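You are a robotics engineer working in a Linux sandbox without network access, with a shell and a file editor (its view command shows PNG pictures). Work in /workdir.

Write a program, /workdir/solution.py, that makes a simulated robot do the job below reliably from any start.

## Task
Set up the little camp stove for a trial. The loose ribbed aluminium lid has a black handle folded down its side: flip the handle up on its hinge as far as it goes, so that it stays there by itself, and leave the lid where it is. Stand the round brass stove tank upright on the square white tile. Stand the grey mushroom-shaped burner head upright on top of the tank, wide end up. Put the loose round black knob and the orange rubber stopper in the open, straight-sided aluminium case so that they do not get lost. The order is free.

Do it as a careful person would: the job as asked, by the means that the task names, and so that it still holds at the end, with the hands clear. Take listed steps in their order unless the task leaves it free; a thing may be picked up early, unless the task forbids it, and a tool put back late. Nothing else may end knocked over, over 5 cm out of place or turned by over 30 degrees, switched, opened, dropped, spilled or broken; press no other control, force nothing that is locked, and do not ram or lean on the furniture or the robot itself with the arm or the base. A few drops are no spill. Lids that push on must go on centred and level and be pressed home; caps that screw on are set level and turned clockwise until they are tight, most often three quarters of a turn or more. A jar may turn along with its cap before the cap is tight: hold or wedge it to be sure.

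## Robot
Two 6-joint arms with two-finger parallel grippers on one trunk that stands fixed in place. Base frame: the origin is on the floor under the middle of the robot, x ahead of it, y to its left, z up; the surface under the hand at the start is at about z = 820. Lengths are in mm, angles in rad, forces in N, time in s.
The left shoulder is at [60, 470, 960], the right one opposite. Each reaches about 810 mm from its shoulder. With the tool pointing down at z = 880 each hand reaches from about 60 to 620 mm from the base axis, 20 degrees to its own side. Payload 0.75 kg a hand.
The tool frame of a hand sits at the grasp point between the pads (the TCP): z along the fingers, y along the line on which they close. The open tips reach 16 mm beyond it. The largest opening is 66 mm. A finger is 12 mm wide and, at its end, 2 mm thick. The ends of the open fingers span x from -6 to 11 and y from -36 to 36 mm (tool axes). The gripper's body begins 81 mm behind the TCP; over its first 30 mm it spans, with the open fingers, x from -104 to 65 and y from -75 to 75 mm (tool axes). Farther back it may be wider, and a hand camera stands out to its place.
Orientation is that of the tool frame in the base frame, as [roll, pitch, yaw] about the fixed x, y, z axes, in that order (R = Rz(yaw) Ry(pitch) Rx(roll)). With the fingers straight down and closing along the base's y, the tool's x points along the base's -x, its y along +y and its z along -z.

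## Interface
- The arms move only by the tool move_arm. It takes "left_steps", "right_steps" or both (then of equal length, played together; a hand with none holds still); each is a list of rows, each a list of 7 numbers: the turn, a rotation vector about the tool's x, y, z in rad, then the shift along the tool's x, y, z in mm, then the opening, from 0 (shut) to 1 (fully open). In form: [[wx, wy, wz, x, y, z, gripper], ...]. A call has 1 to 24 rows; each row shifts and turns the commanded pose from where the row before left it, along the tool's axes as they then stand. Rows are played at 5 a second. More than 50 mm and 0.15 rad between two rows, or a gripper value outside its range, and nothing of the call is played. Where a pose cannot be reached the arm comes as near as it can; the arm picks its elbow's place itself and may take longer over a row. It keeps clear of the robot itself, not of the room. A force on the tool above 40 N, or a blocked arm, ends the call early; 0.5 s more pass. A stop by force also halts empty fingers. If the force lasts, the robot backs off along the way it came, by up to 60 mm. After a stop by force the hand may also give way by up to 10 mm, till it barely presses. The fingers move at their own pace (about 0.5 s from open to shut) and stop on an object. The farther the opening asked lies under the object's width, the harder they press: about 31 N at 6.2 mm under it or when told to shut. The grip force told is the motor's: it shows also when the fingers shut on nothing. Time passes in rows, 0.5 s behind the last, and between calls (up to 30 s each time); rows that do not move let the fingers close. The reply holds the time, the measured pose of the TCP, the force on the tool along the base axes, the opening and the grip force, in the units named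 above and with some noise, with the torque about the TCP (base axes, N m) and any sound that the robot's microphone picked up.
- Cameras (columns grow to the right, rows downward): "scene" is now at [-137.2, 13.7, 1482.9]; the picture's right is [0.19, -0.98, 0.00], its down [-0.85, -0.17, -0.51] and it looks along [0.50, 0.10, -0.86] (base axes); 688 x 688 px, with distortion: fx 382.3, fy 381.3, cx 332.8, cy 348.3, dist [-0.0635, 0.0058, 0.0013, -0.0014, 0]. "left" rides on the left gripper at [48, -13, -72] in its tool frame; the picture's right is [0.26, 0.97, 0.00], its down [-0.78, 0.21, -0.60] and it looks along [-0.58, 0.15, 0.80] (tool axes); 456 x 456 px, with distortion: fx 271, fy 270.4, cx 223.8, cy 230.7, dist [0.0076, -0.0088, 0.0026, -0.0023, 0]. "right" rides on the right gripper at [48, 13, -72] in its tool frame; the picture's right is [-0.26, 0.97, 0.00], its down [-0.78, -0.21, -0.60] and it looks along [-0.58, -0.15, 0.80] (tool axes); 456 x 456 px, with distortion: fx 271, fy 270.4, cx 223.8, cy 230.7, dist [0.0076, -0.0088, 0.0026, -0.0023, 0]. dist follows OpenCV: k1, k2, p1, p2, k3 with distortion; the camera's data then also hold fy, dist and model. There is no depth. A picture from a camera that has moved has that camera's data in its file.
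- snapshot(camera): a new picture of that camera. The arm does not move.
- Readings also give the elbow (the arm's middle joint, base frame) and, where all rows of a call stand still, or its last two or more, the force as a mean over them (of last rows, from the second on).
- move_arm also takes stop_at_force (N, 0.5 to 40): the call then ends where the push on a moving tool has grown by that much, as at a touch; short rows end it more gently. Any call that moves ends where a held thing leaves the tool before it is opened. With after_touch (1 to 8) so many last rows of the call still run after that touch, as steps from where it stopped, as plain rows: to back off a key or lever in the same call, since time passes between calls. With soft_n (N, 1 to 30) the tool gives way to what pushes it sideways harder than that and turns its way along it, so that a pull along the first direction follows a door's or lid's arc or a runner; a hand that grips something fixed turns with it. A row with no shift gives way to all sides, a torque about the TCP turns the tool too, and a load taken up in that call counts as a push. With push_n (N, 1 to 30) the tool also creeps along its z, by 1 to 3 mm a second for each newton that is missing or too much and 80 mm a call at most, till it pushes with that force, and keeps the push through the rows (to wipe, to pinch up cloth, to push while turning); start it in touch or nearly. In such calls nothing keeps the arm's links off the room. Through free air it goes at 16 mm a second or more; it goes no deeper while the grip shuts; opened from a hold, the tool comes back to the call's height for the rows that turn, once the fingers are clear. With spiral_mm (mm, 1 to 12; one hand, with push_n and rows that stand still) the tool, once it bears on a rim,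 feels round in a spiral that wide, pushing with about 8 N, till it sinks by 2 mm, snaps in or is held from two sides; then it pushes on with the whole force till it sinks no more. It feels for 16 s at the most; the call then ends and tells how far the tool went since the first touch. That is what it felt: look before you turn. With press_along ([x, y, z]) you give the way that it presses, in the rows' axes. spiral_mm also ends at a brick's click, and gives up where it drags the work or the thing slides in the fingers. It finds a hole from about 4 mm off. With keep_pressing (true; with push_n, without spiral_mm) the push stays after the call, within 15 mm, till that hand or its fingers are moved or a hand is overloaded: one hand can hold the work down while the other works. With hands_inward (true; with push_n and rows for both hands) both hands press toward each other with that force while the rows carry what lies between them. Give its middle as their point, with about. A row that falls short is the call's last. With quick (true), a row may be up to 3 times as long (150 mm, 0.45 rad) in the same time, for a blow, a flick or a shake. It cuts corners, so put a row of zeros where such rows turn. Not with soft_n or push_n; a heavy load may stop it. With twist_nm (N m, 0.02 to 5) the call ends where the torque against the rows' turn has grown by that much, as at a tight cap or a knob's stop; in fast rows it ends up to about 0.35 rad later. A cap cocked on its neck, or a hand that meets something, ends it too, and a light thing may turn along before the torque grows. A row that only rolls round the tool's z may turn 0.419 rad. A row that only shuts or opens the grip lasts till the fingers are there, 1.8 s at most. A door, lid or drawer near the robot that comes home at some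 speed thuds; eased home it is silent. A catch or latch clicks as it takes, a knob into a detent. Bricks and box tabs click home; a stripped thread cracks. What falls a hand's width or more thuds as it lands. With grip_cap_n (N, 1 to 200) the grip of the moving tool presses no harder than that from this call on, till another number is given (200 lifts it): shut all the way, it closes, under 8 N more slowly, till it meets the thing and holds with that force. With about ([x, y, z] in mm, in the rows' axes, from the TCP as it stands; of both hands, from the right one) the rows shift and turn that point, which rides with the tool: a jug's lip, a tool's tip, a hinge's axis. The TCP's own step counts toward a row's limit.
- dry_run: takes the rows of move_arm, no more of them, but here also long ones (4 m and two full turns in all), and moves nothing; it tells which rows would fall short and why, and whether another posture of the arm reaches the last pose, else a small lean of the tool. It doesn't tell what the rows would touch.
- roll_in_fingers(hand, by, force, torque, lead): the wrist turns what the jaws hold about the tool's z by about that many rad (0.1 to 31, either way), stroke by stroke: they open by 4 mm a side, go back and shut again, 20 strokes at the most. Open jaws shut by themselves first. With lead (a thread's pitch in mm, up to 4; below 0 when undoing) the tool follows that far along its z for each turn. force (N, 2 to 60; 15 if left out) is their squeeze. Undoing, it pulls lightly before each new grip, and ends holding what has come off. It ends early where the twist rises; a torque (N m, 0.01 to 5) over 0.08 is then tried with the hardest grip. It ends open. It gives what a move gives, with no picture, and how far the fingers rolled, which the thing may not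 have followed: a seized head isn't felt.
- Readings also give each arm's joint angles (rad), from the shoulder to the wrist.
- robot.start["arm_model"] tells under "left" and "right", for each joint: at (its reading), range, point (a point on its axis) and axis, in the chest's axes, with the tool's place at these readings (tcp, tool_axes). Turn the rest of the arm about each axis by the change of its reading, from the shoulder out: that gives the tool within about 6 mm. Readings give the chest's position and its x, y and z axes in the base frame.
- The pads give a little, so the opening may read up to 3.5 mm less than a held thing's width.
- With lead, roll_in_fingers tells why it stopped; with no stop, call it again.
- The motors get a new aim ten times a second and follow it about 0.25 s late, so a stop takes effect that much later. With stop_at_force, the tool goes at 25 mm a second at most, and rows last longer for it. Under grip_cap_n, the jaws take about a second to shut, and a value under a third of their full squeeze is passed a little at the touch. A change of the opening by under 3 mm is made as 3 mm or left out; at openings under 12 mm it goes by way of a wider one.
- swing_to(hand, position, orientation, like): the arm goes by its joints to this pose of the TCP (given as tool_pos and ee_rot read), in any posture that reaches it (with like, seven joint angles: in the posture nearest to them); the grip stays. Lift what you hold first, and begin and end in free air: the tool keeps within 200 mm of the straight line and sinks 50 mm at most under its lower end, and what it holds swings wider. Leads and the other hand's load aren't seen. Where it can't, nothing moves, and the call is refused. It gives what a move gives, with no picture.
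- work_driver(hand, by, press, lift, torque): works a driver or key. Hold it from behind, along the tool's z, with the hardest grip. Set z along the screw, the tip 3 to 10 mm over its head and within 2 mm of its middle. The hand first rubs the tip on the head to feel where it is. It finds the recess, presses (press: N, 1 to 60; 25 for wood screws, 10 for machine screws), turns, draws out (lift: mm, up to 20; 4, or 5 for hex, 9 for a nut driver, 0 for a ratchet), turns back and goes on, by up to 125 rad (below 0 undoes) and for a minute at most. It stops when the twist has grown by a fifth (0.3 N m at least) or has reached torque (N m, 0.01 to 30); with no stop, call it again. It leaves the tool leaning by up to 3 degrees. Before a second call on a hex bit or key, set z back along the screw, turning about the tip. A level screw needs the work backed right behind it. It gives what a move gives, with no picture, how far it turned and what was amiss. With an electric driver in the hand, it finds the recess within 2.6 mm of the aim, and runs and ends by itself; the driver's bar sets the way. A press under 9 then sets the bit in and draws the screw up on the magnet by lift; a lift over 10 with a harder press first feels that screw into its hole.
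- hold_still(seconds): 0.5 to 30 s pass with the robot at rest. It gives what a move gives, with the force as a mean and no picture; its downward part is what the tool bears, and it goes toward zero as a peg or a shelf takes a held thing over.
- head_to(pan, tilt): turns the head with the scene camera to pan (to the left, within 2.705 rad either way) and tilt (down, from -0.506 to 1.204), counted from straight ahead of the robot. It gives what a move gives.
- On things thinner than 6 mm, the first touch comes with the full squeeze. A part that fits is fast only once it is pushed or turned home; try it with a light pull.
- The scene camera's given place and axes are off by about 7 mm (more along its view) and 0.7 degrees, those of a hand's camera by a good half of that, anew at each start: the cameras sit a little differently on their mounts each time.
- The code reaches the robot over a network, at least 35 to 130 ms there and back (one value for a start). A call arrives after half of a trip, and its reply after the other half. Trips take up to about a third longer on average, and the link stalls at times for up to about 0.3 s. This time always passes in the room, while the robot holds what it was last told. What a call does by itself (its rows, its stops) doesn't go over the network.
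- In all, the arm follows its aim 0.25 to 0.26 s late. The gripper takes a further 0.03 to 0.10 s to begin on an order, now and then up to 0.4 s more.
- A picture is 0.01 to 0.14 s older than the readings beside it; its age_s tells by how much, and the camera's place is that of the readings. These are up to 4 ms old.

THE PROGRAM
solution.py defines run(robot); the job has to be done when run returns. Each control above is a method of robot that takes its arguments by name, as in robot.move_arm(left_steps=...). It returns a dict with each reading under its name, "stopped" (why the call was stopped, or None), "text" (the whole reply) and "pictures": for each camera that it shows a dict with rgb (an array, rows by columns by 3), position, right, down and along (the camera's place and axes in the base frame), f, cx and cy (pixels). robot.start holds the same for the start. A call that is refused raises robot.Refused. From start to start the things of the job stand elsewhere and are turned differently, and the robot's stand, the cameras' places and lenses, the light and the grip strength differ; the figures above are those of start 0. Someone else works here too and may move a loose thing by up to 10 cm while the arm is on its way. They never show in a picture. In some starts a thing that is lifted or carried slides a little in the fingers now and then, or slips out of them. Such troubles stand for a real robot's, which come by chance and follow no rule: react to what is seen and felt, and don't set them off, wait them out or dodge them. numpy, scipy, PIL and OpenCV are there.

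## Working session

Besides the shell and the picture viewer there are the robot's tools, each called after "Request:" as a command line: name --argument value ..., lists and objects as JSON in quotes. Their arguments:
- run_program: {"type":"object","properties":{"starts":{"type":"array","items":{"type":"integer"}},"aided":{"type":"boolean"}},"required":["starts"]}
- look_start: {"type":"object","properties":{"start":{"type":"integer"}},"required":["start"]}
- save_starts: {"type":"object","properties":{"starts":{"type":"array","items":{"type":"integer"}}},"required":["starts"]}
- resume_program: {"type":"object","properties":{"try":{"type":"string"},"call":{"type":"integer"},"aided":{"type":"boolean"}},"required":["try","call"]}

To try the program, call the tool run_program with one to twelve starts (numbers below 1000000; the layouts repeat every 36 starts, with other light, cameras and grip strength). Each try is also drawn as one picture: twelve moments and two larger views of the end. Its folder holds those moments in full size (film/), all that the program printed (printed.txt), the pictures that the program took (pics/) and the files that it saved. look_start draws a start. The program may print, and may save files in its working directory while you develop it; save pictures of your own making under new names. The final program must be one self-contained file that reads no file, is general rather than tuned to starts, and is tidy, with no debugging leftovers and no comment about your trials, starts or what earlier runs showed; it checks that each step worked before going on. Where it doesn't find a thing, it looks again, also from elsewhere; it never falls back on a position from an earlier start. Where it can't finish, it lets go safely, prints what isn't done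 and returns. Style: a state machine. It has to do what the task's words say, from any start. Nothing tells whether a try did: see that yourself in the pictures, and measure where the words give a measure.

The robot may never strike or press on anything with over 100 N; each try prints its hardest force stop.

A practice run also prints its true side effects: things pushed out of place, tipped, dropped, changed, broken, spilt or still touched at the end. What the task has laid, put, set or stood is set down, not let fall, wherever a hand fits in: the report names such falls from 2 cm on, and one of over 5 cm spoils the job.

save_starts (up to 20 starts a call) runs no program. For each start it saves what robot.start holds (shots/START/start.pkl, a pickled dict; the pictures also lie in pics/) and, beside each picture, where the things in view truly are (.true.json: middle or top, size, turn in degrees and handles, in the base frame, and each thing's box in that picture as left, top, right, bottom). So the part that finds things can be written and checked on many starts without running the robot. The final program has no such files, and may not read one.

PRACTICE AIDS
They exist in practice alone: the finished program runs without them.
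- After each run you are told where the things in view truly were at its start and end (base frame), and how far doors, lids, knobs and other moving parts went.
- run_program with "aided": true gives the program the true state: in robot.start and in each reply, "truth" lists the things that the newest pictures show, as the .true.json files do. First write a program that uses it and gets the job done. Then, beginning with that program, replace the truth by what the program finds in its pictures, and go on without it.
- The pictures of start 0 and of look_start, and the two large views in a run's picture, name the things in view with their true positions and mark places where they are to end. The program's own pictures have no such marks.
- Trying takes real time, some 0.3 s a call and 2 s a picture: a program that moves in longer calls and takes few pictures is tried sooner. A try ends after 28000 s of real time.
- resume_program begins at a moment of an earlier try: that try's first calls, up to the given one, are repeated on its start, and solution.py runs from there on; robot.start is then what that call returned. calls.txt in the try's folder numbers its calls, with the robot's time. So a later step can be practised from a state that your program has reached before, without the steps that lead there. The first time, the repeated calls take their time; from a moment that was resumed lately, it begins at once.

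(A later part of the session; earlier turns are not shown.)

Request:
run_program --starts '[2016,2017,2018,2019,2020,2021,2022,2023,2024,2025,2026,2027]'

```text
start 2016: the program ran to its end; ended at 451 s after 240 calls; force stops 0; side effects: none; picture: runs/018_start2016/film.png
truly, at the start (base frame, mm): stove case handle middle [338.0, -112.0, 860.0], turned to -0.0 degrees (shut 0.0, open 90.0); stove knob middle [276.0, -152.0, 829.0], turned -54.0 degrees; ribbed stove case middle [410.0, 80.0, 857.0], turned -90.0 degrees; rubber stopper middle [324.0, 62.0, 833.0], turned 178.0 degrees; small brass stove tank middle [262.0, -49.0, 853.0], turned 86.0 degrees; glue drip tile middle [365.0, 348.0, 823.0], turned -160.0 degrees; stove burner head middle [351.0, 210.0, 845.0], turned 55.0 degrees; ribbed stove case cover middle [390.0, -100.0, 849.0], turned -90.0 degrees; brass hand pump middle [530.0, 70.0, 830.0], turned 90.0 degrees; filler cap middle [563.0, 397.0, 968.0], turned -90.0 degrees; pump plunger middle [530.0, 0.0, 830.0], slid to 0.0 (shut 0.0, open 90.0); fuel valve wheel middle [654.0, 324.0, 989.0], turned to 0.0 degrees (shut 0.0, open 180.0); looped generator tube middle [630.0, 396.0, 1069.0], turned -90.0 degrees; lantern mantle middle [651.0, 381.0, 1088.0], turned -90.0 degrees; wire brush middle [450.0, -320.0, 840.0], turned -82.0 degrees; generator jam nut middle [642.0, 393.0, 1023.0], turned to 0.0 degrees (shut 0.0, open 1440.0)
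truly, at the end (base frame, mm): stove case handle middle [296.0, -115.0, 829.0], turned to 89.1 degrees (shut 0.0, open 90.0); ribbed stove case middle [411.0, 80.0, 857.0], turned -91.0 degrees; rubber stopper middle [418.0, 74.0, 855.0], turned 128.0 degrees; small brass stove tank middle [367.0, 347.0, 859.0], turned 122.0 degrees; glue drip tile middle [365.0, 348.0, 823.0], turned -160.0 degrees; stove burner head middle [368.0, 347.0, 917.0], turned 75.0 degrees; wire brush middle [450.0, -320.0, 840.0], turned -82.0 degrees; filler cap middle [563.0, 397.0, 968.0], turned -90.0 degrees; looped generator tube middle [630.0, 396.0, 1069.0], turned -90.0 degrees; lantern mantle middle [651.0, 424.0, 1089.0], turned -90.0 degrees; lantern mantle middle [651.0, 381.0, 1088.0], turned -90.0 degrees; ribbed stove case cover middle [388.0, -97.0, 849.0], turned -91.0 degrees; pressure lantern middle [640.0, 400.0, 1052.0], turned -90.0 degrees; fuel valve wheel middle [654.0, 324.0, 989.0], turned to 0.0 degrees (shut 0.0, open 180.0); lantern bail middle [670.0, 358.0, 1003.0], turned to -0.0 degrees (shut 0.0, open 160.0)
truly, parts that move: stove case handle turns from 0 (shut) to 90 (open) degrees: -0 at the start, -0 to 90 on the way, 89.1 at the end; pump plunger slides from 0 (shut) to 90 (open) mm: 0 at the start, 0 to 0 on the way, 0 at the end; fuel valve wheel turns from 0 (shut) to 180 (open) degrees: 0 at the start, 0 to 0 on the way, 0 at the end; generator jam nut turns from 0 (shut) to 1440 (open) degrees: 0 at the start, 0 to 0 on the way, 0 at the end; lighter trigger slides from 0 (shut) to 9 (open) mm: -0 at the start, -0 to -0 on the way, -0 at the end; lantern bail turns from 0 (shut) to 160 (open) degrees: -0 at the start, -0 to -0 on the way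, -0 at the end
approach: something has moved
calls 240 t 450.7 real 694 cpu 94

start 2017: the program ran to its end; ended at 370 s after 214 calls; force stops 0; side effects: none; picture: runs/018_start2017/film.png
truly, at the start (base frame, mm): stove case handle middle [338.0, -211.0, 860.0], turned to -0.0 degrees (shut 0.0, open 90.0); stove knob middle [295.0, -179.0, 829.0], turned 124.0 degrees; ribbed stove case middle [402.0, 42.0, 857.0], turned -83.0 degrees; rubber stopper middle [332.0, -87.0, 833.0], turned -157.0 degrees; small brass stove tank middle [267.0, -92.0, 853.0], turned -2.0 degrees; glue drip tile middle [432.0, 281.0, 823.0], turned 71.0 degrees; stove burner head middle [257.0, 67.0, 845.0], turned -84.0 degrees; ribbed stove case cover middle [390.0, -200.0, 849.0], turned -90.0 degrees; wire brush middle [450.0, -420.0, 840.0], turned -82.0 degrees; brass hand pump middle [530.0, -30.0, 830.0], turned 90.0 degrees; pump plunger middle [530.0, -100.0, 830.0], slid to 0.0 (shut 0.0, open 90.0); lighter trigger middle [574.0, -109.0, 829.0], slid to -0.0 (shut 0.0, open 9.0); filler cap middle [563.0, 297.0, 968.0], turned -90.0 degrees; long gas lighter middle [586.0, -133.0, 829.0], turned -90.0 degrees; fuel valve wheel middle [654.0, 224.0, 989.0], turned to 0.0 degrees (shut 0.0, open 180.0); looped generator tube middle [630.0, 296.0, 1069.0], turned -90.0 degrees
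truly, at the end (base frame, mm): stove case handle middle [302.0, -218.0, 829.0], turned to 89.6 degrees (shut 0.0, open 90.0); stove knob middle [417.0, 53.0, 833.0], turned 133.0 degrees; ribbed stove case middle [402.0, 42.0, 857.0], turned -83.0 degrees; rubber stopper middle [392.0, 25.0, 837.0], turned -164.0 degrees; small brass stove tank middle [432.0, 281.0, 859.0], turned 14.0 degrees; glue drip tile middle [432.0, 281.0, 823.0], turned 71.0 degrees; stove burner head middle [432.0, 280.0, 917.0], turned -168.0 degrees; wire brush middle [450.0, -420.0, 840.0], turned -82.0 degrees; ribbed stove case cover middle [393.0, -199.0, 849.0], turned -91.0 degrees; filler cap middle [563.0, 297.0, 968.0], turned -90.0 degrees; looped generator tube middle [630.0, 296.0, 1069.0], turned -90.0 degrees; lantern mantle middle [651.0, 324.0, 1089.0], turned -90.0 degrees; lantern mantle middle [651.0, 281.0, 1088.0], turned -90.0 degrees; pressure lantern middle [640.0, 300.0, 1052.0], turned -90.0 degrees
truly, parts that move: stove case handle turns from 0 (shut) to 90 (open) degrees: -0 at the start, -0 to 90 on the way, 89.6 at the end; pump plunger slides from 0 (shut) to 90 (open) mm: 0 at the start, 0 to 0 on the way, 0 at the end; lighter trigger slides from 0 (shut) to 9 (open) mm: -0 at the start, -0 to -0 on the way, -0 at the end; fuel valve wheel turns from 0 (shut) to 180 (open) degrees: 0 at the start, 0 to 0 on the way, 0 at the end; generator jam nut turns from 0 (shut) to 1440 (open) degrees: 0 at the start, 0 to 0 on the way, 0 at the end; lantern bail turns from 0 (shut) to 160 (open) degrees: -0 at the start, -0 to -0 on the way, -0 at the end
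calls 214 t 369.6 real 582 cpu 64

start 2018: the program ran to its end; ended at 424 s after 247 calls; force stops 0; side effects: none; picture: runs/018_start2018/film.png
truly, at the start (base frame, mm): stove case handle middle [388.0, -112.0, 860.0], turned to -0.0 degrees (shut 0.0, open 90.0); stove knob middle [306.0, -125.0, 829.0], turned -38.0 degrees; ribbed stove case middle [440.0, 85.0, 857.0], turned -55.0 degrees; rubber stopper middle [322.0, 152.0, 833.0], turned -174.0 degrees; small brass stove tank middle [301.0, 30.0, 853.0], turned 28.0 degrees; glue drip tile middle [493.0, 252.0, 823.0], turned -94.0 degrees; stove burner head middle [302.0, 312.0, 845.0], turned 133.0 degrees; ribbed stove case cover middle [440.0, -100.0, 849.0], turned -90.0 degrees; filler cap middle [613.0, 397.0, 968.0], turned -90.0 degrees; brass hand pump middle [580.0, 70.0, 830.0], turned 90.0 degrees; pump plunger middle [580.0, 0.0, 830.0], slid to 0.0 (shut 0.0, open 90.0); wire brush middle [500.0, -320.0, 840.0], turned -82.0 degrees; fuel valve wheel middle [704.0, 324.0, 989.0], turned to 0.0 degrees (shut 0.0, open 180.0); looped generator tube middle [680.0, 396.0, 1069.0], turned -90.0 degrees; lighter trigger middle [624.0, -9.0, 829.0], slid to -0.0 (shut 0.0, open 9.0)
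truly, at the end (base frame, mm): stove case handle middle [354.0, -118.0, 828.0], turned to 90.0 degrees (shut 0.0, open 90.0); stove knob middle [444.0, 77.0, 833.0], turned -160.0 degrees; ribbed stove case middle [439.0, 85.0, 857.0], turned -55.0 degrees; rubber stopper middle [444.0, 79.0, 855.0], turned -176.0 degrees; small brass stove tank middle [494.0, 251.0, 859.0], turned -64.0 degrees; glue drip tile middle [493.0, 252.0, 823.0], turned -94.0 degrees; stove burner head middle [493.0, 249.0, 917.0], turned 21.0 degrees; wire brush middle [500.0, -320.0, 840.0], turned -82.0 degrees; filler cap middle [613.0, 397.0, 968.0], turned -90.0 degrees; ribbed stove case cover middle [446.0, -102.0, 849.0], turned -93.0 degrees; looped generator tube middle [680.0, 396.0, 1069.0], turned -90.0 degrees
truly, parts that move: stove case handle turns from 0 (shut) to 90 (open) degrees: -0 at the start, -0 to 90 on the way, 90 at the end; pump plunger slides from 0 (shut) to 90 (open) mm: 0 at the start, 0 to 0 on the way, 0 at the end; fuel valve wheel turns from 0 (shut) to 180 (open) degrees: 0 at the start, 0 to 0 on the way, 0 at the end; lighter trigger slides from 0 (shut) to 9 (open) mm: -0 at the start, -0 to -0 on the way, -0 at the end; lantern bail turns from 0 (shut) to 160 (open) degrees: -0 at the start, -0 to -0 on the way, -0 at the end
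calls 247 t 423.5 real 646 cpu 80

start 2019: the program ran to its end; ended at 362 s after 206 calls; force stops 0; side effects: none; picture: runs/018_start2019/film.png
truly, at the start (base frame, mm): stove case handle middle [388.0, -111.0, 860.0], turned to -0.0 degrees (shut 0.0, open 90.0); stove knob middle [321.0, -109.0, 829.0], turned 150.0 degrees; ribbed stove case middle [444.0, 93.0, 857.0], turned -173.0 degrees; rubber stopper middle [351.0, 89.0, 833.0], turned 102.0 degrees; small brass stove tank middle [320.0, -22.0, 853.0], turned -59.0 degrees; glue drip tile middle [390.0, 365.0, 823.0], turned -18.0 degrees; stove burner head middle [367.0, 190.0, 845.0], turned 86.0 degrees; ribbed stove case cover middle [440.0, -100.0, 849.0], turned -90.0 degrees; pump plunger middle [580.0, 0.0, 830.0], slid to 0.0 (shut 0.0, open 90.0); brass hand pump middle [580.0, 70.0, 830.0], turned 90.0 degrees; wire brush middle [500.0, -320.0, 840.0], turned -82.0 degrees; lighter trigger middle [624.0, -9.0, 829.0], slid to -0.0 (shut 0.0, open 9.0)
truly, at the end (base frame, mm): stove case handle middle [351.0, -113.0, 830.0], turned to 87.0 degrees (shut 0.0, open 90.0); stove knob middle [451.0, 98.0, 833.0], turned -143.0 degrees; ribbed stove case middle [445.0, 92.0, 857.0], turned -173.0 degrees; small brass stove tank middle [389.0, 363.0, 859.0], turned -11.0 degrees; glue drip tile middle [390.0, 365.0, 823.0], turned -18.0 degrees; stove burner head middle [390.0, 362.0, 917.0], turned 111.0 degrees; wire brush middle [500.0, -320.0, 840.0], turned -82.0 degrees; filler cap middle [613.0, 397.0, 968.0], turned -90.0 degrees; ribbed stove case cover middle [443.0, -97.0, 849.0], turned -92.0 degrees; looped generator tube middle [680.0,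 396.0, 1069.0], turned -90.0 degrees
truly, parts that move: stove case handle turns from 0 (shut) to 90 (open) degrees: -0 at the start, -0 to 90 on the way, 87 at the end; pump plunger slides from 0 (shut) to 90 (open) mm: 0 at the start, 0 to 0 on the way, 0 at the end; lighter trigger slides from 0 (shut) to 9 (open) mm: -0 at the start, -0 to -0 on the way, -0 at the end; fuel valve wheel turns from 0 (shut) to 180 (open) degrees: 0 at the start, 0 to 0 on the way, 0 at the end; lantern bail turns from 0 (shut) to 160 (open) degrees: -0 at the start, -0 to -0 on the way, -0 at the end; generator jam nut turns from 0 (shut) to 1440 (open) degrees: 0 at the start, 0 to 0 on the way, 0 at the end
calls 206 t 362.2 real 560 cpu 67

start 2020: the program ran to its end; ended at 399 s after 212 calls; force stops 0; side effects: none; picture: runs/018_start2020/film.png
truly, at the start (base frame, mm): stove case handle middle [338.0, -161.0, 860.0], turned to -0.0 degrees (shut 0.0, open 90.0); stove knob middle [281.0, -115.0, 829.0], turned 99.0 degrees; ribbed stove case middle [420.0, 106.0, 857.0], turned -6.0 degrees; rubber stopper middle [300.0, 57.0, 833.0], turned -9.0 degrees; small brass stove tank middle [296.0, -15.0, 853.0], turned -46.0 degrees; glue drip tile middle [346.0, 338.0, 823.0], turned 134.0 degrees; stove burner head middle [288.0, 185.0, 845.0], turned 54.0 degrees; ribbed stove case cover middle [390.0, -150.0, 849.0], turned -90.0 degrees; pump plunger middle [530.0, -50.0, 830.0], slid to 0.0 (shut 0.0, open 90.0); brass hand pump middle [530.0, 20.0, 830.0], turned 90.0 degrees; filler cap middle [563.0, 347.0, 968.0], turned -90.0 degrees; lighter trigger middle [574.0, -59.0, 829.0], slid to -0.0 (shut 0.0, open 9.0); long gas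 lighter middle [586.0, -83.0, 829.0], turned -90.0 degrees; fuel valve wheel middle [654.0, 274.0, 989.0], turned to 0.0 degrees (shut 0.0, open 180.0); wire brush middle [450.0, -370.0, 840.0], turned -82.0 degrees; looped generator tube middle [630.0, 346.0, 1069.0], turned -90.0 degrees
truly, at the end (base frame, mm): stove case handle middle [298.0, -160.0, 828.0], turned to 90.0 degrees (shut 0.0, open 90.0); stove knob middle [423.0, 105.0, 833.0], turned 110.0 degrees; ribbed stove case middle [419.0, 106.0, 857.0], turned -6.0 degrees; small brass stove tank middle [348.0, 336.0, 859.0], turned -6.0 degrees; glue drip tile middle [346.0, 338.0, 823.0], turned 134.0 degrees; stove burner head middle [348.0, 337.0, 917.0], turned 81.0 degrees; wire brush middle [450.0, -370.0, 840.0], turned -82.0 degrees; filler cap middle [563.0, 347.0, 968.0], turned -90.0 degrees; ribbed stove case cover middle [389.0, -140.0, 849.0], turned -90.0 degrees; looped generator tube middle [630.0, 346.0, 1069.0], turned -90.0 degrees; generator jam nut middle [642.0, 344.0, 1023.0], turned to 0.0 degrees (shut 0.0, open 1440.0); lantern mantle middle [651.0, 374.0, 1089.0], turned -90.0 degrees; lantern mantle middle [651.0, 331.0, 1088.0], turned -90.0 degrees; pressure lantern middle [640.0, 350.0, 1052.0], turned -90.0 degrees; fuel valve wheel middle [654.0, 274.0, 989.0], turned to 0.0 degrees (shut 0.0, open 180.0); lantern bail middle [670.0, 308.0, 1003.0], turned to -0.0 degrees (shut 0.0, open 160.0)
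truly, parts that move: stove case handle turns from 0 (shut) to 90 (open) degrees: -0 at the start, -0 to 90 on the way, 90 at the end; pump plunger slides from 0 (shut) to 90 (open) mm: 0 at the start, 0 to 0 on the way, 0 at the end; lighter trigger slides from 0 (shut) to 9 (open) mm: -0 at the start, -0 to -0 on the way, -0 at the end; fuel valve wheel turns from 0 (shut) to 180 (open) degrees: 0 at the start, 0 to 0 on the way, 0 at the end; generator jam nut turns from 0 (shut) to 1440 (open) degrees: 0 at the start, 0 to 0 on the way, 0 at the end; lantern bail turns from 0 (shut) to 160 (open) degrees: -0 at the start, -0 to -0 on the way, -0 at the end
approach: something has moved
calls 212 t 398.3 real 634 cpu 81

start 2021: the program ran to its end; ended at 483 s after 277 calls; force stops 1, the hardest at 40 N; side effects: none; picture: runs/018_start2021/film.png
truly, at the start (base frame, mm): stove case handle middle [338.0, -161.0, 860.0], turned to -0.0 degrees (shut 0.0, open 90.0); stove knob middle [285.0, -178.0, 829.0], turned -115.0 degrees; ribbed stove case middle [427.0, 11.0, 857.0], turned 155.0 degrees; rubber stopper middle [235.0, 16.0, 833.0], turned 82.0 degrees; small brass stove tank middle [270.0, -99.0, 853.0], turned -152.0 degrees; glue drip tile middle [318.0, 292.0, 823.0], turned -67.0 degrees; stove burner head middle [404.0, 145.0, 845.0], turned 90.0 degrees; ribbed stove case cover middle [390.0, -150.0, 849.0], turned -90.0 degrees; wire brush middle [450.0, -370.0, 840.0], turned -82.0 degrees; pump plunger middle [530.0, -50.0, 830.0], slid to 0.0 (shut 0.0, open 90.0); brass hand pump middle [530.0, 20.0, 830.0], turned 90.0 degrees; lighter trigger middle [574.0, -59.0, 829.0], slid to -0.0 (shut 0.0, open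 9.0); filler cap middle [563.0, 347.0, 968.0], turned -90.0 degrees; long gas lighter middle [586.0, -83.0, 829.0], turned -90.0 degrees; fuel valve wheel middle [654.0, 274.0, 989.0], turned to 0.0 degrees (shut 0.0, open 180.0); looped generator tube middle [630.0, 346.0, 1069.0], turned -90.0 degrees
truly, at the end (base frame, mm): stove case handle middle [301.0, -165.0, 829.0], turned to 89.7 degrees (shut 0.0, open 90.0); stove knob middle [437.0, 22.0, 833.0], turned 111.0 degrees; ribbed stove case middle [426.0, 11.0, 857.0], turned 155.0 degrees; rubber stopper middle [431.0, -15.0, 837.0], turned 61.0 degrees; small brass stove tank middle [318.0, 292.0, 859.0], turned -117.0 degrees; glue drip tile middle [318.0, 292.0, 823.0], turned -67.0 degrees; stove burner head middle [319.0, 291.0, 917.0], turned 99.0 degrees; wire brush middle [450.0, -370.0, 840.0], turned -82.0 degrees; filler cap middle [563.0, 347.0, 968.0], turned -90.0 degrees; ribbed stove case cover middle [392.0, -145.0, 849.0], turned -90.0 degrees; looped generator tube middle [630.0, 346.0, 1069.0], turned -90.0 degrees; lantern mantle middle [651.0, 374.0, 1089.0], turned -90.0 degrees; lantern mantle middle [651.0, 331.0, 1088.0], turned -90.0 degrees; pressure lantern middle [640.0, 350.0, 1052.0], turned -90.0 degrees; fuel valve wheel middle [654.0, 274.0, 989.0], turned to 0.0 degrees (shut 0.0, open 180.0); lantern bail middle [670.0, 308.0, 1003.0], turned to -0.0 degrees (shut 0.0, open 160.0)
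truly, parts that move: stove case handle turns from 0 (shut) to 90 (open) degrees: -0 at the start, -0 to 90 on the way, 89.7 at the end; pump plunger slides from 0 (shut) to 90 (open) mm: 0 at the start, 0 to 0 on the way, 0 at the end; lighter trigger slides from 0 (shut) to 9 (open) mm: -0 at the start, -0 to -0 on the way, -0 at the end; fuel valve wheel turns from 0 (shut) to 180 (open) degrees: 0 at the start, 0 to 0 on the way, 0 at the end; generator jam nut turns from 0 (shut) to 1440 (open) degrees: 0 at the start, 0 to 0 on the way, 0 at the end; lantern bail turns from 0 (shut) to 160 (open) degrees: -0 at the start, -0 to -0 on the way, -0 at the end; left mantle holder turns from 0 (shut) to 8 (open) degrees: 0 at the start, 0 to 0 on the way, 0 at the end
carry: the left arm stopped: stopped in row 4 (left hand): the held thing left the tool; the commanded pose is now the measured one
approach: something has moved
set_down: the right arm stopped: stopped in row 2 (right hand): the force on the tool passed its limit at 40 N (the readings are from after the stop); the commanded pose is now the measured one
calls 277 t 483.1 real 733 cpu 93

start 2022: the program ran to its end; ended at 407 s after 237 calls; force stops 0; side effects: none; picture: runs/018_start2022/film.png
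truly, at the start (base frame, mm): stove case handle middle [388.0, -212.0, 860.0], turned to -0.0 degrees (shut 0.0, open 90.0); stove knob middle [318.0, -254.0, 829.0], turned -155.0 degrees; ribbed stove case middle [447.0, 42.0, 857.0], turned -39.0 degrees; rubber stopper middle [335.0, 46.0, 833.0], turned -152.0 degrees; small brass stove tank middle [419.0, -88.0, 853.0], turned 94.0 degrees; glue drip tile middle [450.0, 198.0, 823.0], turned 169.0 degrees; stove burner head middle [349.0, 236.0, 845.0], turned 6.0 degrees; ribbed stove case cover middle [440.0, -200.0, 849.0], turned -90.0 degrees; brass hand pump middle [580.0, -30.0, 830.0], turned 90.0 degrees; pump plunger middle [580.0, -100.0, 830.0], slid to 0.0 (shut 0.0, open 90.0); wire brush middle [500.0, -420.0, 840.0], turned -82.0 degrees; filler cap middle [613.0, 297.0, 968.0], turned -90.0 degrees
truly, at the end (base frame, mm): stove case handle middle [352.0, -217.0, 829.0], turned to 88.6 degrees (shut 0.0, open 90.0); stove knob middle [519.0, 25.0, 833.0], turned -134.0 degrees; ribbed stove case middle [500.0, 10.0, 857.0], turned -33.0 degrees; rubber stopper middle [520.0, -13.0, 837.0], turned 170.0 degrees; small brass stove tank middle [451.0, 197.0, 859.0], turned 131.0 degrees; glue drip tile middle [450.0, 198.0, 823.0], turned 169.0 degrees; stove burner head middle [451.0, 197.0, 917.0], turned 10.0 degrees; wire brush middle [500.0, -420.0, 840.0], turned -82.0 degrees; ribbed stove case cover middle [443.0, -197.0, 849.0], turned -90.0 degrees; filler cap middle [613.0, 297.0, 968.0], turned -90.0 degrees
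truly, parts that move: stove case handle turns from 0 (shut) to 90 (open) degrees: -0 at the start, -0 to 90 on the way, 88.6 at the end; pump plunger slides from 0 (shut) to 90 (open) mm: 0 at the start, 0 to 0 on the way, 0 at the end; lighter trigger slides from 0 (shut) to 9 (open) mm: -0 at the start, -0 to -0 on the way, -0 at the end; fuel valve wheel turns from 0 (shut) to 180 (open) degrees: 0 at the start, 0 to 0 on the way, 0 at the end; lantern bail turns from 0 (shut) to 160 (open) degrees: -0 at the start, -0 to -0 on the way, -0 at the end; right mantle holder turns from 0 (shut) to 8 (open) degrees: -0 at the start, -0 to -0 on the way, -0 at the end; left mantle holder turns from 0 (shut) to 8 (open) degrees: 0 at the start, 0 to 0 on the way, 0 at the end; generator jam nut turns from 0 (shut) to 1440 (open) degrees: 0 at the start, 0 to 0 on the way, 0 at the end
carry: the right arm stopped: stopped in row 9 (right hand): the held thing left the tool; the commanded pose is now the measured one
calls 237 t 407.0 real 622 cpu 82

start 2023: the program ran to its end; ended at 417 s after 234 calls; force stops 0; side effects: none; picture: runs/018_start2023/film.png
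truly, at the start (base frame, mm): stove case handle middle [338.0, -112.0, 860.0], turned to -0.0 degrees (shut 0.0, open 90.0); stove knob middle [242.0, -129.0, 829.0], turned -159.0 degrees; ribbed stove case middle [372.0, 28.0, 857.0], turned 2.0 degrees; rubber stopper middle [239.0, 126.0, 833.0], turned -23.0 degrees; small brass stove tank middle [253.0, 29.0, 853.0], turned -49.0 degrees; glue drip tile middle [416.0, 216.0, 823.0], turned 90.0 degrees; stove burner head middle [319.0, 154.0, 845.0], turned -28.0 degrees; ribbed stove case cover middle [390.0, -100.0, 849.0], turned -90.0 degrees; pump plunger middle [530.0, 0.0, 830.0], slid to 0.0 (shut 0.0, open 90.0); brass hand pump middle [530.0, 70.0, 830.0], turned 90.0 degrees; wire brush middle [450.0, -320.0, 840.0], turned -82.0 degrees; lighter trigger middle [574.0, -9.0, 829.0], slid to -0.0 (shut 0.0, open 9.0); long gas lighter middle [586.0, -33.0, 829.0], turned -90.0 degrees; filler cap middle [563.0, 397.0, 968.0], turned -90.0 degrees
truly, at the end (base frame, mm): stove case handle middle [299.0, -110.0, 828.0], turned to 89.9 degrees (shut 0.0, open 90.0); stove knob middle [373.0, 22.0, 833.0], turned 82.0 degrees; ribbed stove case middle [370.0, 28.0, 857.0], turned 2.0 degrees; rubber stopper middle [365.0, 59.0, 837.0], turned 1.0 degrees; small brass stove tank middle [419.0, 214.0, 859.0], turned 180.0 degrees; glue drip tile middle [416.0, 216.0, 823.0], turned 90.0 degrees; stove burner head middle [420.0, 217.0, 917.0], turned -123.0 degrees; wire brush middle [450.0, -320.0, 840.0], turned -82.0 degrees; filler cap middle [563.0, 397.0, 968.0], turned -90.0 degrees; looped generator tube middle [630.0, 396.0, 1069.0], turned -90.0 degrees; lantern mantle middle [651.0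, 424.0, 1089.0], turned -90.0 degrees; lantern mantle middle [651.0, 381.0, 1088.0], turned -90.0 degrees; ribbed stove case cover middle [390.0, -90.0, 849.0], turned -90.0 degrees; pressure lantern middle [640.0, 400.0, 1052.0], turned -90.0 degrees; fuel valve wheel middle [654.0, 324.0, 989.0], turned to 0.0 degrees (shut 0.0, open 180.0); lantern bail middle [670.0, 358.0, 1003.0], turned to -0.0 degrees (shut 0.0, open 160.0)
truly, parts that move: stove case handle turns from 0 (shut) to 90 (open) degrees: -0 at the start, -0 to 90 on the way, 89.9 at the end; pump plunger slides from 0 (shut) to 90 (open) mm: 0 at the start, 0 to 0 on the way, 0 at the end; lighter trigger slides from 0 (shut) to 9 (open) mm: -0 at the start, -0 to -0 on the way, -0 at the end; generator jam nut turns from 0 (shut) to 1440 (open) degrees: 0 at the start, 0 to 0 on the way, 0 at the end; fuel valve wheel turns from 0 (shut) to 180 (open) degrees: 0 at the start, 0 to 0 on the way, 0 at the end; lantern bail turns from 0 (shut) to 160 (open) degrees: -0 at the start, -0 to -0 on the way, -0 at the end
approach: something has moved
calls 234 t 417.0 real 664 cpu 85

start 2024: the program ran to its end; ended at 348 s after 206 calls; force stops 0; side effects: none; picture: runs/018_start2024/film.png
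truly, at the start (base frame, mm): stove case handle middle [338.0, -112.0, 860.0], turned to -0.0 degrees (shut 0.0, open 90.0); stove knob middle [256.0, -109.0, 829.0], turned 75.0 degrees; ribbed stove case middle [405.0, 86.0, 857.0], turned 9.0 degrees; rubber stopper middle [244.0, 233.0, 833.0], turned -99.0 degrees; small brass stove tank middle [259.0, 61.0, 853.0], turned -123.0 degrees; glue drip tile middle [327.0, 364.0, 823.0], turned 106.0 degrees; stove burner head middle [354.0, 207.0, 845.0], turned -142.0 degrees; ribbed stove case cover middle [390.0, -100.0, 849.0], turned -90.0 degrees; filler cap middle [563.0, 397.0, 968.0], turned -90.0 degrees; pump plunger middle [530.0, 0.0, 830.0], slid to 0.0 (shut 0.0, open 90.0); brass hand pump middle [530.0, 70.0, 830.0], turned 90.0 degrees; fuel valve wheel middle [654.0, 324.0, 989.0], turned to 0.0 degrees (shut 0.0, open 180.0); looped generator tube middle [630.0, 396.0, 1069.0], turned -90.0 degrees; right mantle holder middle [651.0, 379.0, 1112.0], turned to -0.0 degrees (shut 0.0, open 8.0); lantern mantle middle [651.0, 381.0, 1088.0], turned -90.0 degrees; lighter trigger middle [574.0, -9.0, 829.0], slid to -0.0 (shut 0.0, open 9.0)
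truly, at the end (base frame, mm): stove case handle middle [300.0, -109.0, 829.0], turned to 89.0 degrees (shut 0.0, open 90.0); stove knob middle [408.0, 83.0, 833.0], turned 84.0 degrees; ribbed stove case middle [405.0, 88.0, 857.0], turned 7.0 degrees; rubber stopper middle [403.0, 94.0, 855.0], turned -103.0 degrees; small brass stove tank middle [328.0, 364.0, 859.0], turned -80.0 degrees; glue drip tile middle [327.0, 364.0, 823.0], turned 106.0 degrees; stove burner head middle [329.0, 364.0, 917.0], turned -121.0 degrees; wire brush middle [450.0, -320.0, 840.0], turned -82.0 degrees; filler cap middle [563.0, 397.0, 968.0], turned -90.0 degrees; looped generator tube middle [630.0, 396.0, 1069.0], turned -90.0 degrees; lantern mantle middle [651.0, 424.0, 1089.0], turned -90.0 degrees; lantern mantle middle [651.0, 381.0, 1088.0], turned -90.0 degrees; ribbed stove case cover middle [390.0, -85.0, 849.0], turned -87.0 degrees; pressure lantern middle [640.0, 400.0, 1052.0], turned -90.0 degrees; fuel valve wheel middle [654.0, 324.0, 989.0], turned to 0.0 degrees (shut 0.0, open 180.0); lantern bail middle [670.0, 358.0, 1003.0], turned to -0.0 degrees (shut 0.0, open 160.0)
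truly, parts that move: stove case handle turns from 0 (shut) to 90 (open) degrees: -0 at the start, -0 to 90 on the way, 89 at the end; pump plunger slides from 0 (shut) to 90 (open) mm: 0 at the start, 0 to 0 on the way, 0 at the end; fuel valve wheel turns from 0 (shut) to 180 (open) degrees: 0 at the start, 0 to 0 on the way, 0 at the end; right mantle holder turns from 0 (shut) to 8 (open) degrees: -0 at the start, -0 to -0 on the way, -0 at the end; lighter trigger slides from 0 (shut) to 9 (open) mm: -0 at the start, -0 to -0 on the way, -0 at the end; generator jam nut turns from 0 (shut) to 1440 (open) degrees: 0 at the start, 0 to 0 on the way, 0 at the end; left mantle holder turns from 0 (shut) to 8 (open) degrees: 0 at the start, 0 to 0 on the way, 0 at the end; lantern bail turns from 0 (shut) to 160 (open) degrees: -0 at the start, -0 to -0 on the way, -0 at the end
calls 206 t 348.0 real 536 cpu 68

start 2025: the program ran to its end; ended at 380 s after 207 calls; force stops 0; side effects: none; picture: runs/018_start2025/film.png
truly, at the start (base frame, mm): stove case handle middle [338.0, -211.0, 860.0], turned to -0.0 degrees (shut 0.0, open 90.0); stove knob middle [254.0, -181.0, 829.0], turned 102.0 degrees; ribbed stove case middle [384.0, -11.0, 857.0], turned -7.0 degrees; rubber stopper middle [271.0, -3.0, 833.0], turned 142.0 degrees; small brass stove tank middle [250.0, -78.0, 853.0], turned -9.0 degrees; glue drip tile middle [295.0, 230.0, 823.0], turned 117.0 degrees; stove burner head middle [357.0, 118.0, 845.0], turned -113.0 degrees; ribbed stove case cover middle [390.0, -200.0, 849.0], turned -90.0 degrees; wire brush middle [450.0, -420.0, 840.0], turned -82.0 degrees; pump plunger middle [530.0, -100.0, 830.0],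 slid to 0.0 (shut 0.0, open 90.0); brass hand pump middle [530.0, -30.0, 830.0], turned 90.0 degrees; long gas lighter middle [586.0, -133.0, 829.0], turned -90.0 degrees; fuel valve wheel middle [654.0, 224.0, 989.0], turned to 0.0 degrees (shut 0.0, open 180.0); looped generator tube middle [630.0, 296.0, 1069.0], turned -90.0 degrees; lantern mantle middle [651.0, 281.0, 1088.0], turned -90.0 degrees; generator jam nut middle [642.0, 294.0, 1023.0], turned to 0.0 degrees (shut 0.0, open 1440.0)
truly, at the end (base frame, mm): stove case handle middle [300.0, -221.0, 828.0], turned to 90.0 degrees (shut 0.0, open 90.0); stove knob middle [389.0, 0.0, 833.0], turned 106.0 degrees; ribbed stove case middle [386.0, -6.0, 857.0], turned -5.0 degrees; rubber stopper middle [390.0, -33.0, 837.0], turned 83.0 degrees; small brass stove tank middle [297.0, 229.0, 859.0], turned 17.0 degrees; glue drip tile middle [295.0, 230.0, 823.0], turned 117.0 degrees; stove burner head middle [298.0, 228.0, 917.0], turned -100.0 degrees; wire brush middle [450.0, -420.0, 840.0], turned -82.0 degrees; ribbed stove case cover middle [390.0, -199.0, 849.0], turned -89.0 degrees; filler cap middle [563.0, 297.0, 968.0], turned -90.0 degrees; looped generator tube middle [630.0, 296.0, 1069.0], turned -90.0 degrees; lantern mantle middle [651.0, 324.0, 1089.0], turned -90.0 degrees; lantern mantle middle [651.0, 281.0, 1088.0], turned -90.0 degrees
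truly, parts that move: stove case handle turns from 0 (shut) to 90 (open) degrees: -0 at the start, -0 to 90 on the way, 90 at the end; pump plunger slides from 0 (shut) to 90 (open) mm: 0 at the start, 0 to 0 on the way, 0 at the end; fuel valve wheel turns from 0 (shut) to 180 (open) degrees: 0 at the start, 0 to 0 on the way, 0 at the end; generator jam nut turns from 0 (shut) to 1440 (open) degrees: 0 at the start, 0 to 0 on the way, 0 at the end; lighter trigger slides from 0 (shut) to 9 (open) mm: -0 at the start, -0 to -0 on the way, -0 at the end; lantern bail turns from 0 (shut) to 160 (open) degrees: -0 at the start, -0 to -0 on the way, -0 at the end
approach: the head is not seen
calls 207 t 379.7 real 588 cpu 84

start 2026: the program ran to its end; ended at 362 s after 211 calls; force stops 0; side effects: none; picture: runs/018_start2026/film.png
truly, at the start (base frame, mm): stove case handle middle [338.0, -162.0, 860.0], turned to -0.0 degrees (shut 0.0, open 90.0); stove knob middle [249.0, -173.0, 829.0], turned 16.0 degrees; ribbed stove case middle [442.0, 57.0, 857.0], turned 88.0 degrees; rubber stopper middle [317.0, 82.0, 833.0], turned 47.0 degrees; small brass stove tank middle [281.0, -12.0, 853.0], turned 33.0 degrees; glue drip tile middle [303.0, 311.0, 823.0], turned 155.0 degrees; stove burner head middle [317.0, 189.0, 845.0], turned -180.0 degrees; ribbed stove case cover middle [390.0, -150.0, 849.0], turned -90.0 degrees; pump plunger middle [530.0, -50.0, 830.0], slid to 0.0 (shut 0.0, open 90.0); brass hand pump middle [530.0, 20.0, 830.0], turned 90.0 degrees; filler cap middle [563.0, 347.0, 968.0], turned -90.0 degrees; lighter trigger middle [574.0, -59.0, 829.0], slid to -0.0 (shut 0.0, open 9.0); long gas lighter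 middle [586.0, -83.0, 829.0], turned -90.0 degrees; wire brush middle [450.0, -370.0, 840.0], turned -82.0 degrees; fuel valve wheel middle [654.0, 274.0, 989.0], turned to 0.0 degrees (shut 0.0, open 180.0); looped generator tube middle [630.0, 346.0, 1069.0], turned -90.0 degrees
truly, at the end (base frame, mm): stove case handle middle [291.0, -156.0, 831.0], turned to 85.6 degrees (shut 0.0, open 90.0); stove knob middle [453.0, 43.0, 833.0], turned 45.0 degrees; ribbed stove case middle [442.0, 57.0, 857.0], turned 88.0 degrees; rubber stopper middle [451.0, 83.0, 837.0], turned 78.0 degrees; small brass stove tank middle [305.0, 309.0, 859.0], turned 65.0 degrees; glue drip tile middle [304.0, 311.0, 823.0], turned 155.0 degrees; stove burner head middle [305.0, 308.0, 917.0], turned -166.0 degrees; wire brush middle [450.0, -370.0, 840.0], turned -82.0 degrees; filler cap middle [563.0, 347.0, 968.0], turned -90.0 degrees; ribbed stove case cover middle [380.0, -133.0, 849.0], turned -88.0 degrees; looped generator tube middle [630.0, 346.0, 1069.0], turned -90.0 degrees; generator jam nut middle [642.0, 343.0, 1023.0], turned to 0.0 degrees (shut 0.0, open 1440.0); lantern mantle middle [651.0, 374.0, 1089.0], turned -90.0 degrees; lantern mantle middle [651.0, 331.0, 1088.0], turned -90.0 degrees; pressure lantern middle [640.0, 350.0, 1052.0], turned -90.0 degrees; fuel valve wheel middle [654.0, 274.0, 989.0], turned to 0.0 degrees (shut 0.0, open 180.0)
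truly, parts that move: stove case handle turns from 0 (shut) to 90 (open) degrees: -0 at the start, -0 to 90 on the way, 85.6 at the end; pump plunger slides from 0 (shut) to 90 (open) mm: 0 at the start, 0 to 0 on the way, 0 at the end; lighter trigger slides from 0 (shut) to 9 (open) mm: -0 at the start, -0 to -0 on the way, -0 at the end; fuel valve wheel turns from 0 (shut) to 180 (open) degrees: 0 at the start, 0 to 0 on the way, 0 at the end; generator jam nut turns from 0 (shut) to 1440 (open) degrees: 0 at the start, 0 to 0 on the way, 0 at the end; lantern bail turns from 0 (shut) to 160 (open) degrees: -0 at the start, -0 to -0 on the way, -0 at the end
calls 211 t 361.6 real 574 cpu 74

start 2027: the program ran to its end; ended at 429 s after 247 calls; force stops 0; side effects: none; picture: runs/018_start2027/film.png
truly, at the start (base frame, mm): stove case handle middle [388.0, -211.0, 860.0], turned to -0.0 degrees (shut 0.0, open 90.0); stove knob middle [310.0, -221.0, 829.0], turned 173.0 degrees; ribbed stove case middle [464.0, 50.0, 857.0], turned -119.0 degrees; rubber stopper middle [298.0, -25.0, 833.0], turned 98.0 degrees; small brass stove tank middle [328.0, -103.0, 853.0], turned -31.0 degrees; glue drip tile middle [403.0, 300.0, 823.0], turned -75.0 degrees; stove burner head middle [353.0, 125.0, 845.0], turned -84.0 degrees; ribbed stove case cover middle [440.0, -200.0, 849.0], turned -90.0 degrees; brass hand pump middle [580.0, -30.0, 830.0], turned 90.0 degrees; pump plunger middle [580.0, -100.0, 830.0], slid to 0.0 (shut 0.0, open 90.0); lighter trigger middle [624.0, -109.0, 829.0], slid to -0.0 (shut 0.0, open 9.0); long gas lighter middle [636.0, -133.0, 829.0], turned -90.0 degrees
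truly, at the end (base frame, mm): stove case handle middle [351.0, -216.0, 828.0], turned to 90.0 degrees (shut 0.0, open 90.0); ribbed stove case middle [464.0, 50.0, 857.0], turned -119.0 degrees; rubber stopper middle [469.0, 45.0, 855.0], turned 107.0 degrees; small brass stove tank middle [404.0, 300.0, 859.0], turned 8.0 degrees; glue drip tile middle [403.0, 300.0, 823.0], turned -75.0 degrees; stove burner head middle [404.0, 300.0, 917.0], turned -61.0 degrees; wire brush middle [500.0, -420.0, 840.0], turned -82.0 degrees; ribbed stove case cover middle [443.0, -199.0, 849.0], turned -92.0 degrees; filler cap middle [613.0, 297.0, 968.0], turned -90.0 degrees
truly, parts that move: stove case handle turns from 0 (shut) to 90 (open) degrees: -0 at the start, -0 to 90 on the way, 90 at the end; pump plunger slides from 0 (shut) to 90 (open) mm: 0 at the start, 0 to 0 on the way, 0 at the end; lighter trigger slides from 0 (shut) to 9 (open) mm: -0 at the start, -0 to -0 on the way, -0 at the end; fuel valve wheel turns from 0 (shut) to 180 (open) degrees: 0 at the start, 0 to 0 on the way, 0 at the end; lantern bail turns from 0 (shut) to 160 (open) degrees: -0 at the start, -0 to -0 on the way, -0 at the end; generator jam nut turns from 0 (shut) to 1440 (open) degrees: 0 at the start, 0 to 0 on the way, 0 at the end
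calls 247 t 428.8 real 634 cpu 78
```

```bash
cd /workdir && for s in 2021 2022; do echo == $s; grep -n -B8 -A12 TROUBLE runs/018_start$s/log.txt | cut -c1-190; done
```

```text
== 2021
36-    #27 l at [ 262.1 -101.2  858.5] miss [-0.3  2.7 -0.7] ang 0.2 gap 66.0 F [-8.9, 21.1, 1.1]
37-    #28 l at [ 262.7 -101.9  862.7] miss [-0.9  3.4 -4.9] ang 0.9 gap 66.0 F [8.8, -26.8, -2.0]
38-    #29 l at [262.  -96.8 855.8] miss [-0.2 -1.7  2. ] ang 0.2 gap 66.0 F [2.9, -11.2, 2.6]
39-    #30 l at [261.1 -96.2 855.7] miss [ 0.8 -2.3  2.1] ang 0.4 gap 66.0 F [-6.1, 17.3, 0.0]
40-    open 0.0 -> 59.7
41-    #32 l at [260.1 -95.4 868.2] miss [ 1.1 -1.5  2.7] ang 0.4 gap 59.7 F [-1.3, 1.8, -10.1]
42-  #33 look left:  grip [-2.6  0.   3.4] tilt 0.3 sup 0.88
43-#33 t=60.9 cpu=18 CARRY tank
44:   TROUBLE Trouble('the left arm stopped: stopped in row 4 (left hand): the held thing left the tool; the commanded pose is now the measured one')
45-#34 t=63.6 cpu=18 RECOVER tank
46-    #36 l at [258.7 -89.1 926.9] miss [0.2 0.1 3.2] ang 0.4 gap 0.0 F [8.5, -24.4, 0.4]
47-    #37 l at [253.5 -75.6 968.3] miss [ 0.8 -0.8  1.5] ang 0.3 gap 0.0 F [-1.5, 1.1, -8.4]
48-#37 t=68.2 cpu=18 SURVEY tank
49-    #39 l at [ 238.8  432.2 1059.7] miss [ 1.2 -2.2  0.3] ang 1.7 gap 66.0 F [1.8, 2.1, -7.9]
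50-  #40 look scene: ti100 li99 ca81 st97 kn100 he87 ; ta59
51-    strap True open 0.0 yaw -168.4 true None None None
52-#40 t=74.8 cpu=26 CHOOSE tank
53-   est  ti[310.3 292.1 823. ] ta[261.7 -83.1 853. ] li[ 379.4 -150.   848.4] ca[417.9  10.4 857.5] st[227.2  16.5 832.9] kn[ 276.2 -177.7  829. ] he[395.4 143.6 845. ]
54-#40 t=74.8 cpu=27 APPROACH tank
55-   plan 2.2 left tile [-70.   17.2]
56-    #41 l at [252.7 -46.7 964.1] miss [-3.4 -2.4 10.1] ang 1.7 gap 66.0 F [-5.9, 20.7, -4.9]
57-    #42 l at [249.5 -49.  974.7] miss [-0.2 -0.1 -0.5] ang 0.3 gap 66.0 F [0.3, -0.3, -7.3]
58-  #43 look left: ta95 li80 ca78 kn100
59-    #44 l at [252.4 -62.3 931.2] miss [1.3 0.5 0. ] ang 0.3 gap 66.0 F [1.9, -5.3, 4.4]
60-  #45 look left: ta1 li70 kn99 ; ta32
61:   TROUBLE Trouble('something has moved')
62-#45 t=92.6 cpu=32 RECOVER tank
63-    #47 l at [249.5 -56.6 955.7] miss [-0.3  2.3 -2.5] ang 0.7 gap 66.0 F [1.6, -4.9, -5.1]
64-    #48 l at [244.  -43.2 999.7] miss [ 1.  -0.9 -0.9] ang 0.3 gap 66.0 F [-0.4, -2.3, -6.9]
65-#48 t=101.8 cpu=32 SURVEY tank
66-    #49 l at [ 237.7  431.8 1061.6] miss [ 2.3 -1.8 -1.6] ang 1.3 gap 66.0 F [4.0, -1.2, -2.3]
67-  #50 look scene: ti100 ta96 li98 ca81 st100 kn97 he84
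68-    strap True open 0.0 yaw -168.6 true None None None
69-#50 t=107.3 cpu=35 CHOOSE tank
70-   est  ti[310.1 292.3 823. ] ta[302.2 -24.6 853. ] li[ 379.2 -150.5  848.4] ca[417.9  10.7 857.5] st[227.   16.5 832.9] kn[ 276.  -178.1  829. ] he[395.1 143.6 845. ]
71-#50 t=107.3 cpu=36 APPROACH tank
72-   plan 0.6 left tile [-71.4   8.6]
73-    #51 l at [298.7  -7.1 966.7] miss [-1.8 -1.8 10.1] ang 1.6 gap 66.0 F [-9.2, 20.6, -6.2]
--
142-    #108 r at [423.1  10.  932.7] miss [-0.9 -0.3 -1.2] ang 0.3 gap 36.6 F [2.7, 5.2, 5.5]
143-  #109 look right: ca86 grip [ 2.8  0.1 16.9] tilt 21.8 sup 0.99
144-    #110 r at [428.9  14.8 896.1] miss [0.4 1.2 1.5] ang 0.6 gap 36.6 F [-12.6, -16.1, 0.0]
145-    #111 r at [431.1  15.3 897.1] miss [-1.8  0.8  0.5] ang 0.2 gap 36.6 F [-0.7, -1.9, -3.1]
146-    #112 r at [429.9  15.8 896.4] miss [-0.5  0.2  1.1] ang 0.4 gap 36.6 F [10.4, 13.1, -3.4]
147-  #113 look right: ca91 grip [ 3.1  0.2 16.9] tilt 23.0 sup 1.00
148-    #114 r at [433.5  20.3 878.2] miss [-0.3 -0.2  2.1] ang 0.2 gap 36.6 F [-21.3, -28.7, -3.2]
149-    #115 r at [433.5  20.7 881.9] miss [-0.2 -0.5 -1.6] ang 0.3 gap 36.6 F [16.1, 21.1, -2.1]
150:   TROUBLE Trouble('the right arm stopped: stopped in row 2 (right hand): the force on the tool passed its limit at 40 N (the readings are from after the stop); the commanded pose is now
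151-#116 t=213.9 cpu=53 RECOVER knob
152-    #118 r at [431.1  18.2 884. ] miss [0.2 2.2 8.6] ang 1.0 gap 36.6 F [10.7, 13.6, -5.8]
153-    #119 r at [420.8  11.7 933.6] miss [ 0.1 -0.3 -1.1] ang 0.3 gap 36.6 F [-1.7, -2.8, -9.5]
154-  #120 look right: ca84 he85 grip [ 3.2  0.2 16.6] tilt 21.4 sup 0.99
155-  #121 look scene: ti100 ta100 li95 ca93 st97 he90
156-#121 t=217.9 cpu=54 CARRY knob
157-    #122 r at [419.9  10.4 943.5] miss [-0.2 -1.3 -0.1] ang 0.1 gap 36.6 F [-2.1, -3.6, -9.6]
158-    #124 r at [419.8   6.6 962.4] miss [-1.4 -1.1 -5.5] ang 1.0 gap 36.6 F [22.5, 28.8, 5.3]
159-    #125 r at [418.3   6.1 959.3] miss [ 0.2 -0.6 -2.4] ang 0.4 gap 36.6 F [1.4, -0.2, 3.9]
160-  #126 look right: li94 ca99 grip [ 2.9  0.2 16.9] tilt 9.5 sup 1.00
161-#126 t=231.8 cpu=55 SET_DOWN knob
162-    #127 r at [420.6  11.2 931.8] miss [ 1.2 -0.4  1.3] ang 0.3 gap 36.6 F [-19.2, -26.9, -5.5]
== 2022
81-  #63 look right: li75 ca81 kn85
82-#63 t=108.2 cpu=25 GRASP knob
83-    #64 r at [ 314.7 -249.5  845.8] miss [-0.1 -0.1  0.1] ang 0.4 gap 55.9 F [1.1, 1.5, 6.5]
84-    open 0.0 -> 36.5
85-    #66 r at [ 314.  -249.5  859.1] miss [-0.1 -0.6  0.8] ang 0.3 gap 36.1 F [0.3, -2.5, -10.3]
86-  #67 look right: li73 ; li74 grip [ 2.1  0.2 17.1] tilt 5.4 sup 0.92
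87-#67 t=112.9 cpu=25 CARRY knob
88-    #68 r at [ 314.8 -249.9  868.9] miss [-0.7  0.2 -0. ] ang 0.3 gap 36.1 F [-0.4, 1.3, -10.2]
89:   TROUBLE Trouble('the right arm stopped: stopped in row 9 (right hand): the held thing left the tool; the commanded pose is now the measured one')
90-#69 t=117.8 cpu=26 RECOVER knob
91-    #71 r at [ 325.9 -169.4  891.7] miss [-0.2  1.3  3.7] ang 0.7 gap 0.0 F [-1.2, 0.8, -8.4]
92-    #72 r at [ 325.9 -170.   936.9] miss [ 1.2  1.3 -0.2] ang 0.1 gap 0.0 F [-0.4, 0.7, -9.0]
93-#72 t=122.3 cpu=26 SURVEY knob
94-    #73 r at [ 239.5 -430.4 1059.7] miss [0.5 0.4 0.3] ang 1.1 gap 66.1 F [3.4, -0.8, -7.3]
95-  #74 look scene: ti100 ta100 li91 ca86 st100 he92 ; kn97
96-    strap True open 0.1 yaw -168.9 true None None None
97-#74 t=126.2 cpu=31 CHOOSE knob
98-   est  ti[446.8 197.3 823. ] ta[447.8 196.1 859. ] li[ 433.2 -199.   848.4] ca[497.8   7.1 857.5] st[332.5  47.  832.8] kn[ 316.7 -207.6  829. ] he[348.1 234.9 845. ]
99-#74 t=126.2 cpu=33 APPROACH knob
100-   plan 51.7 right case [45.6  8.6]
101-    #75 r at [ 309.5 -217.8  926.2] miss [-0.8  2.   2.7] ang 0.9 gap 55.9 F [-7.7, -9.0, 0.2]
```

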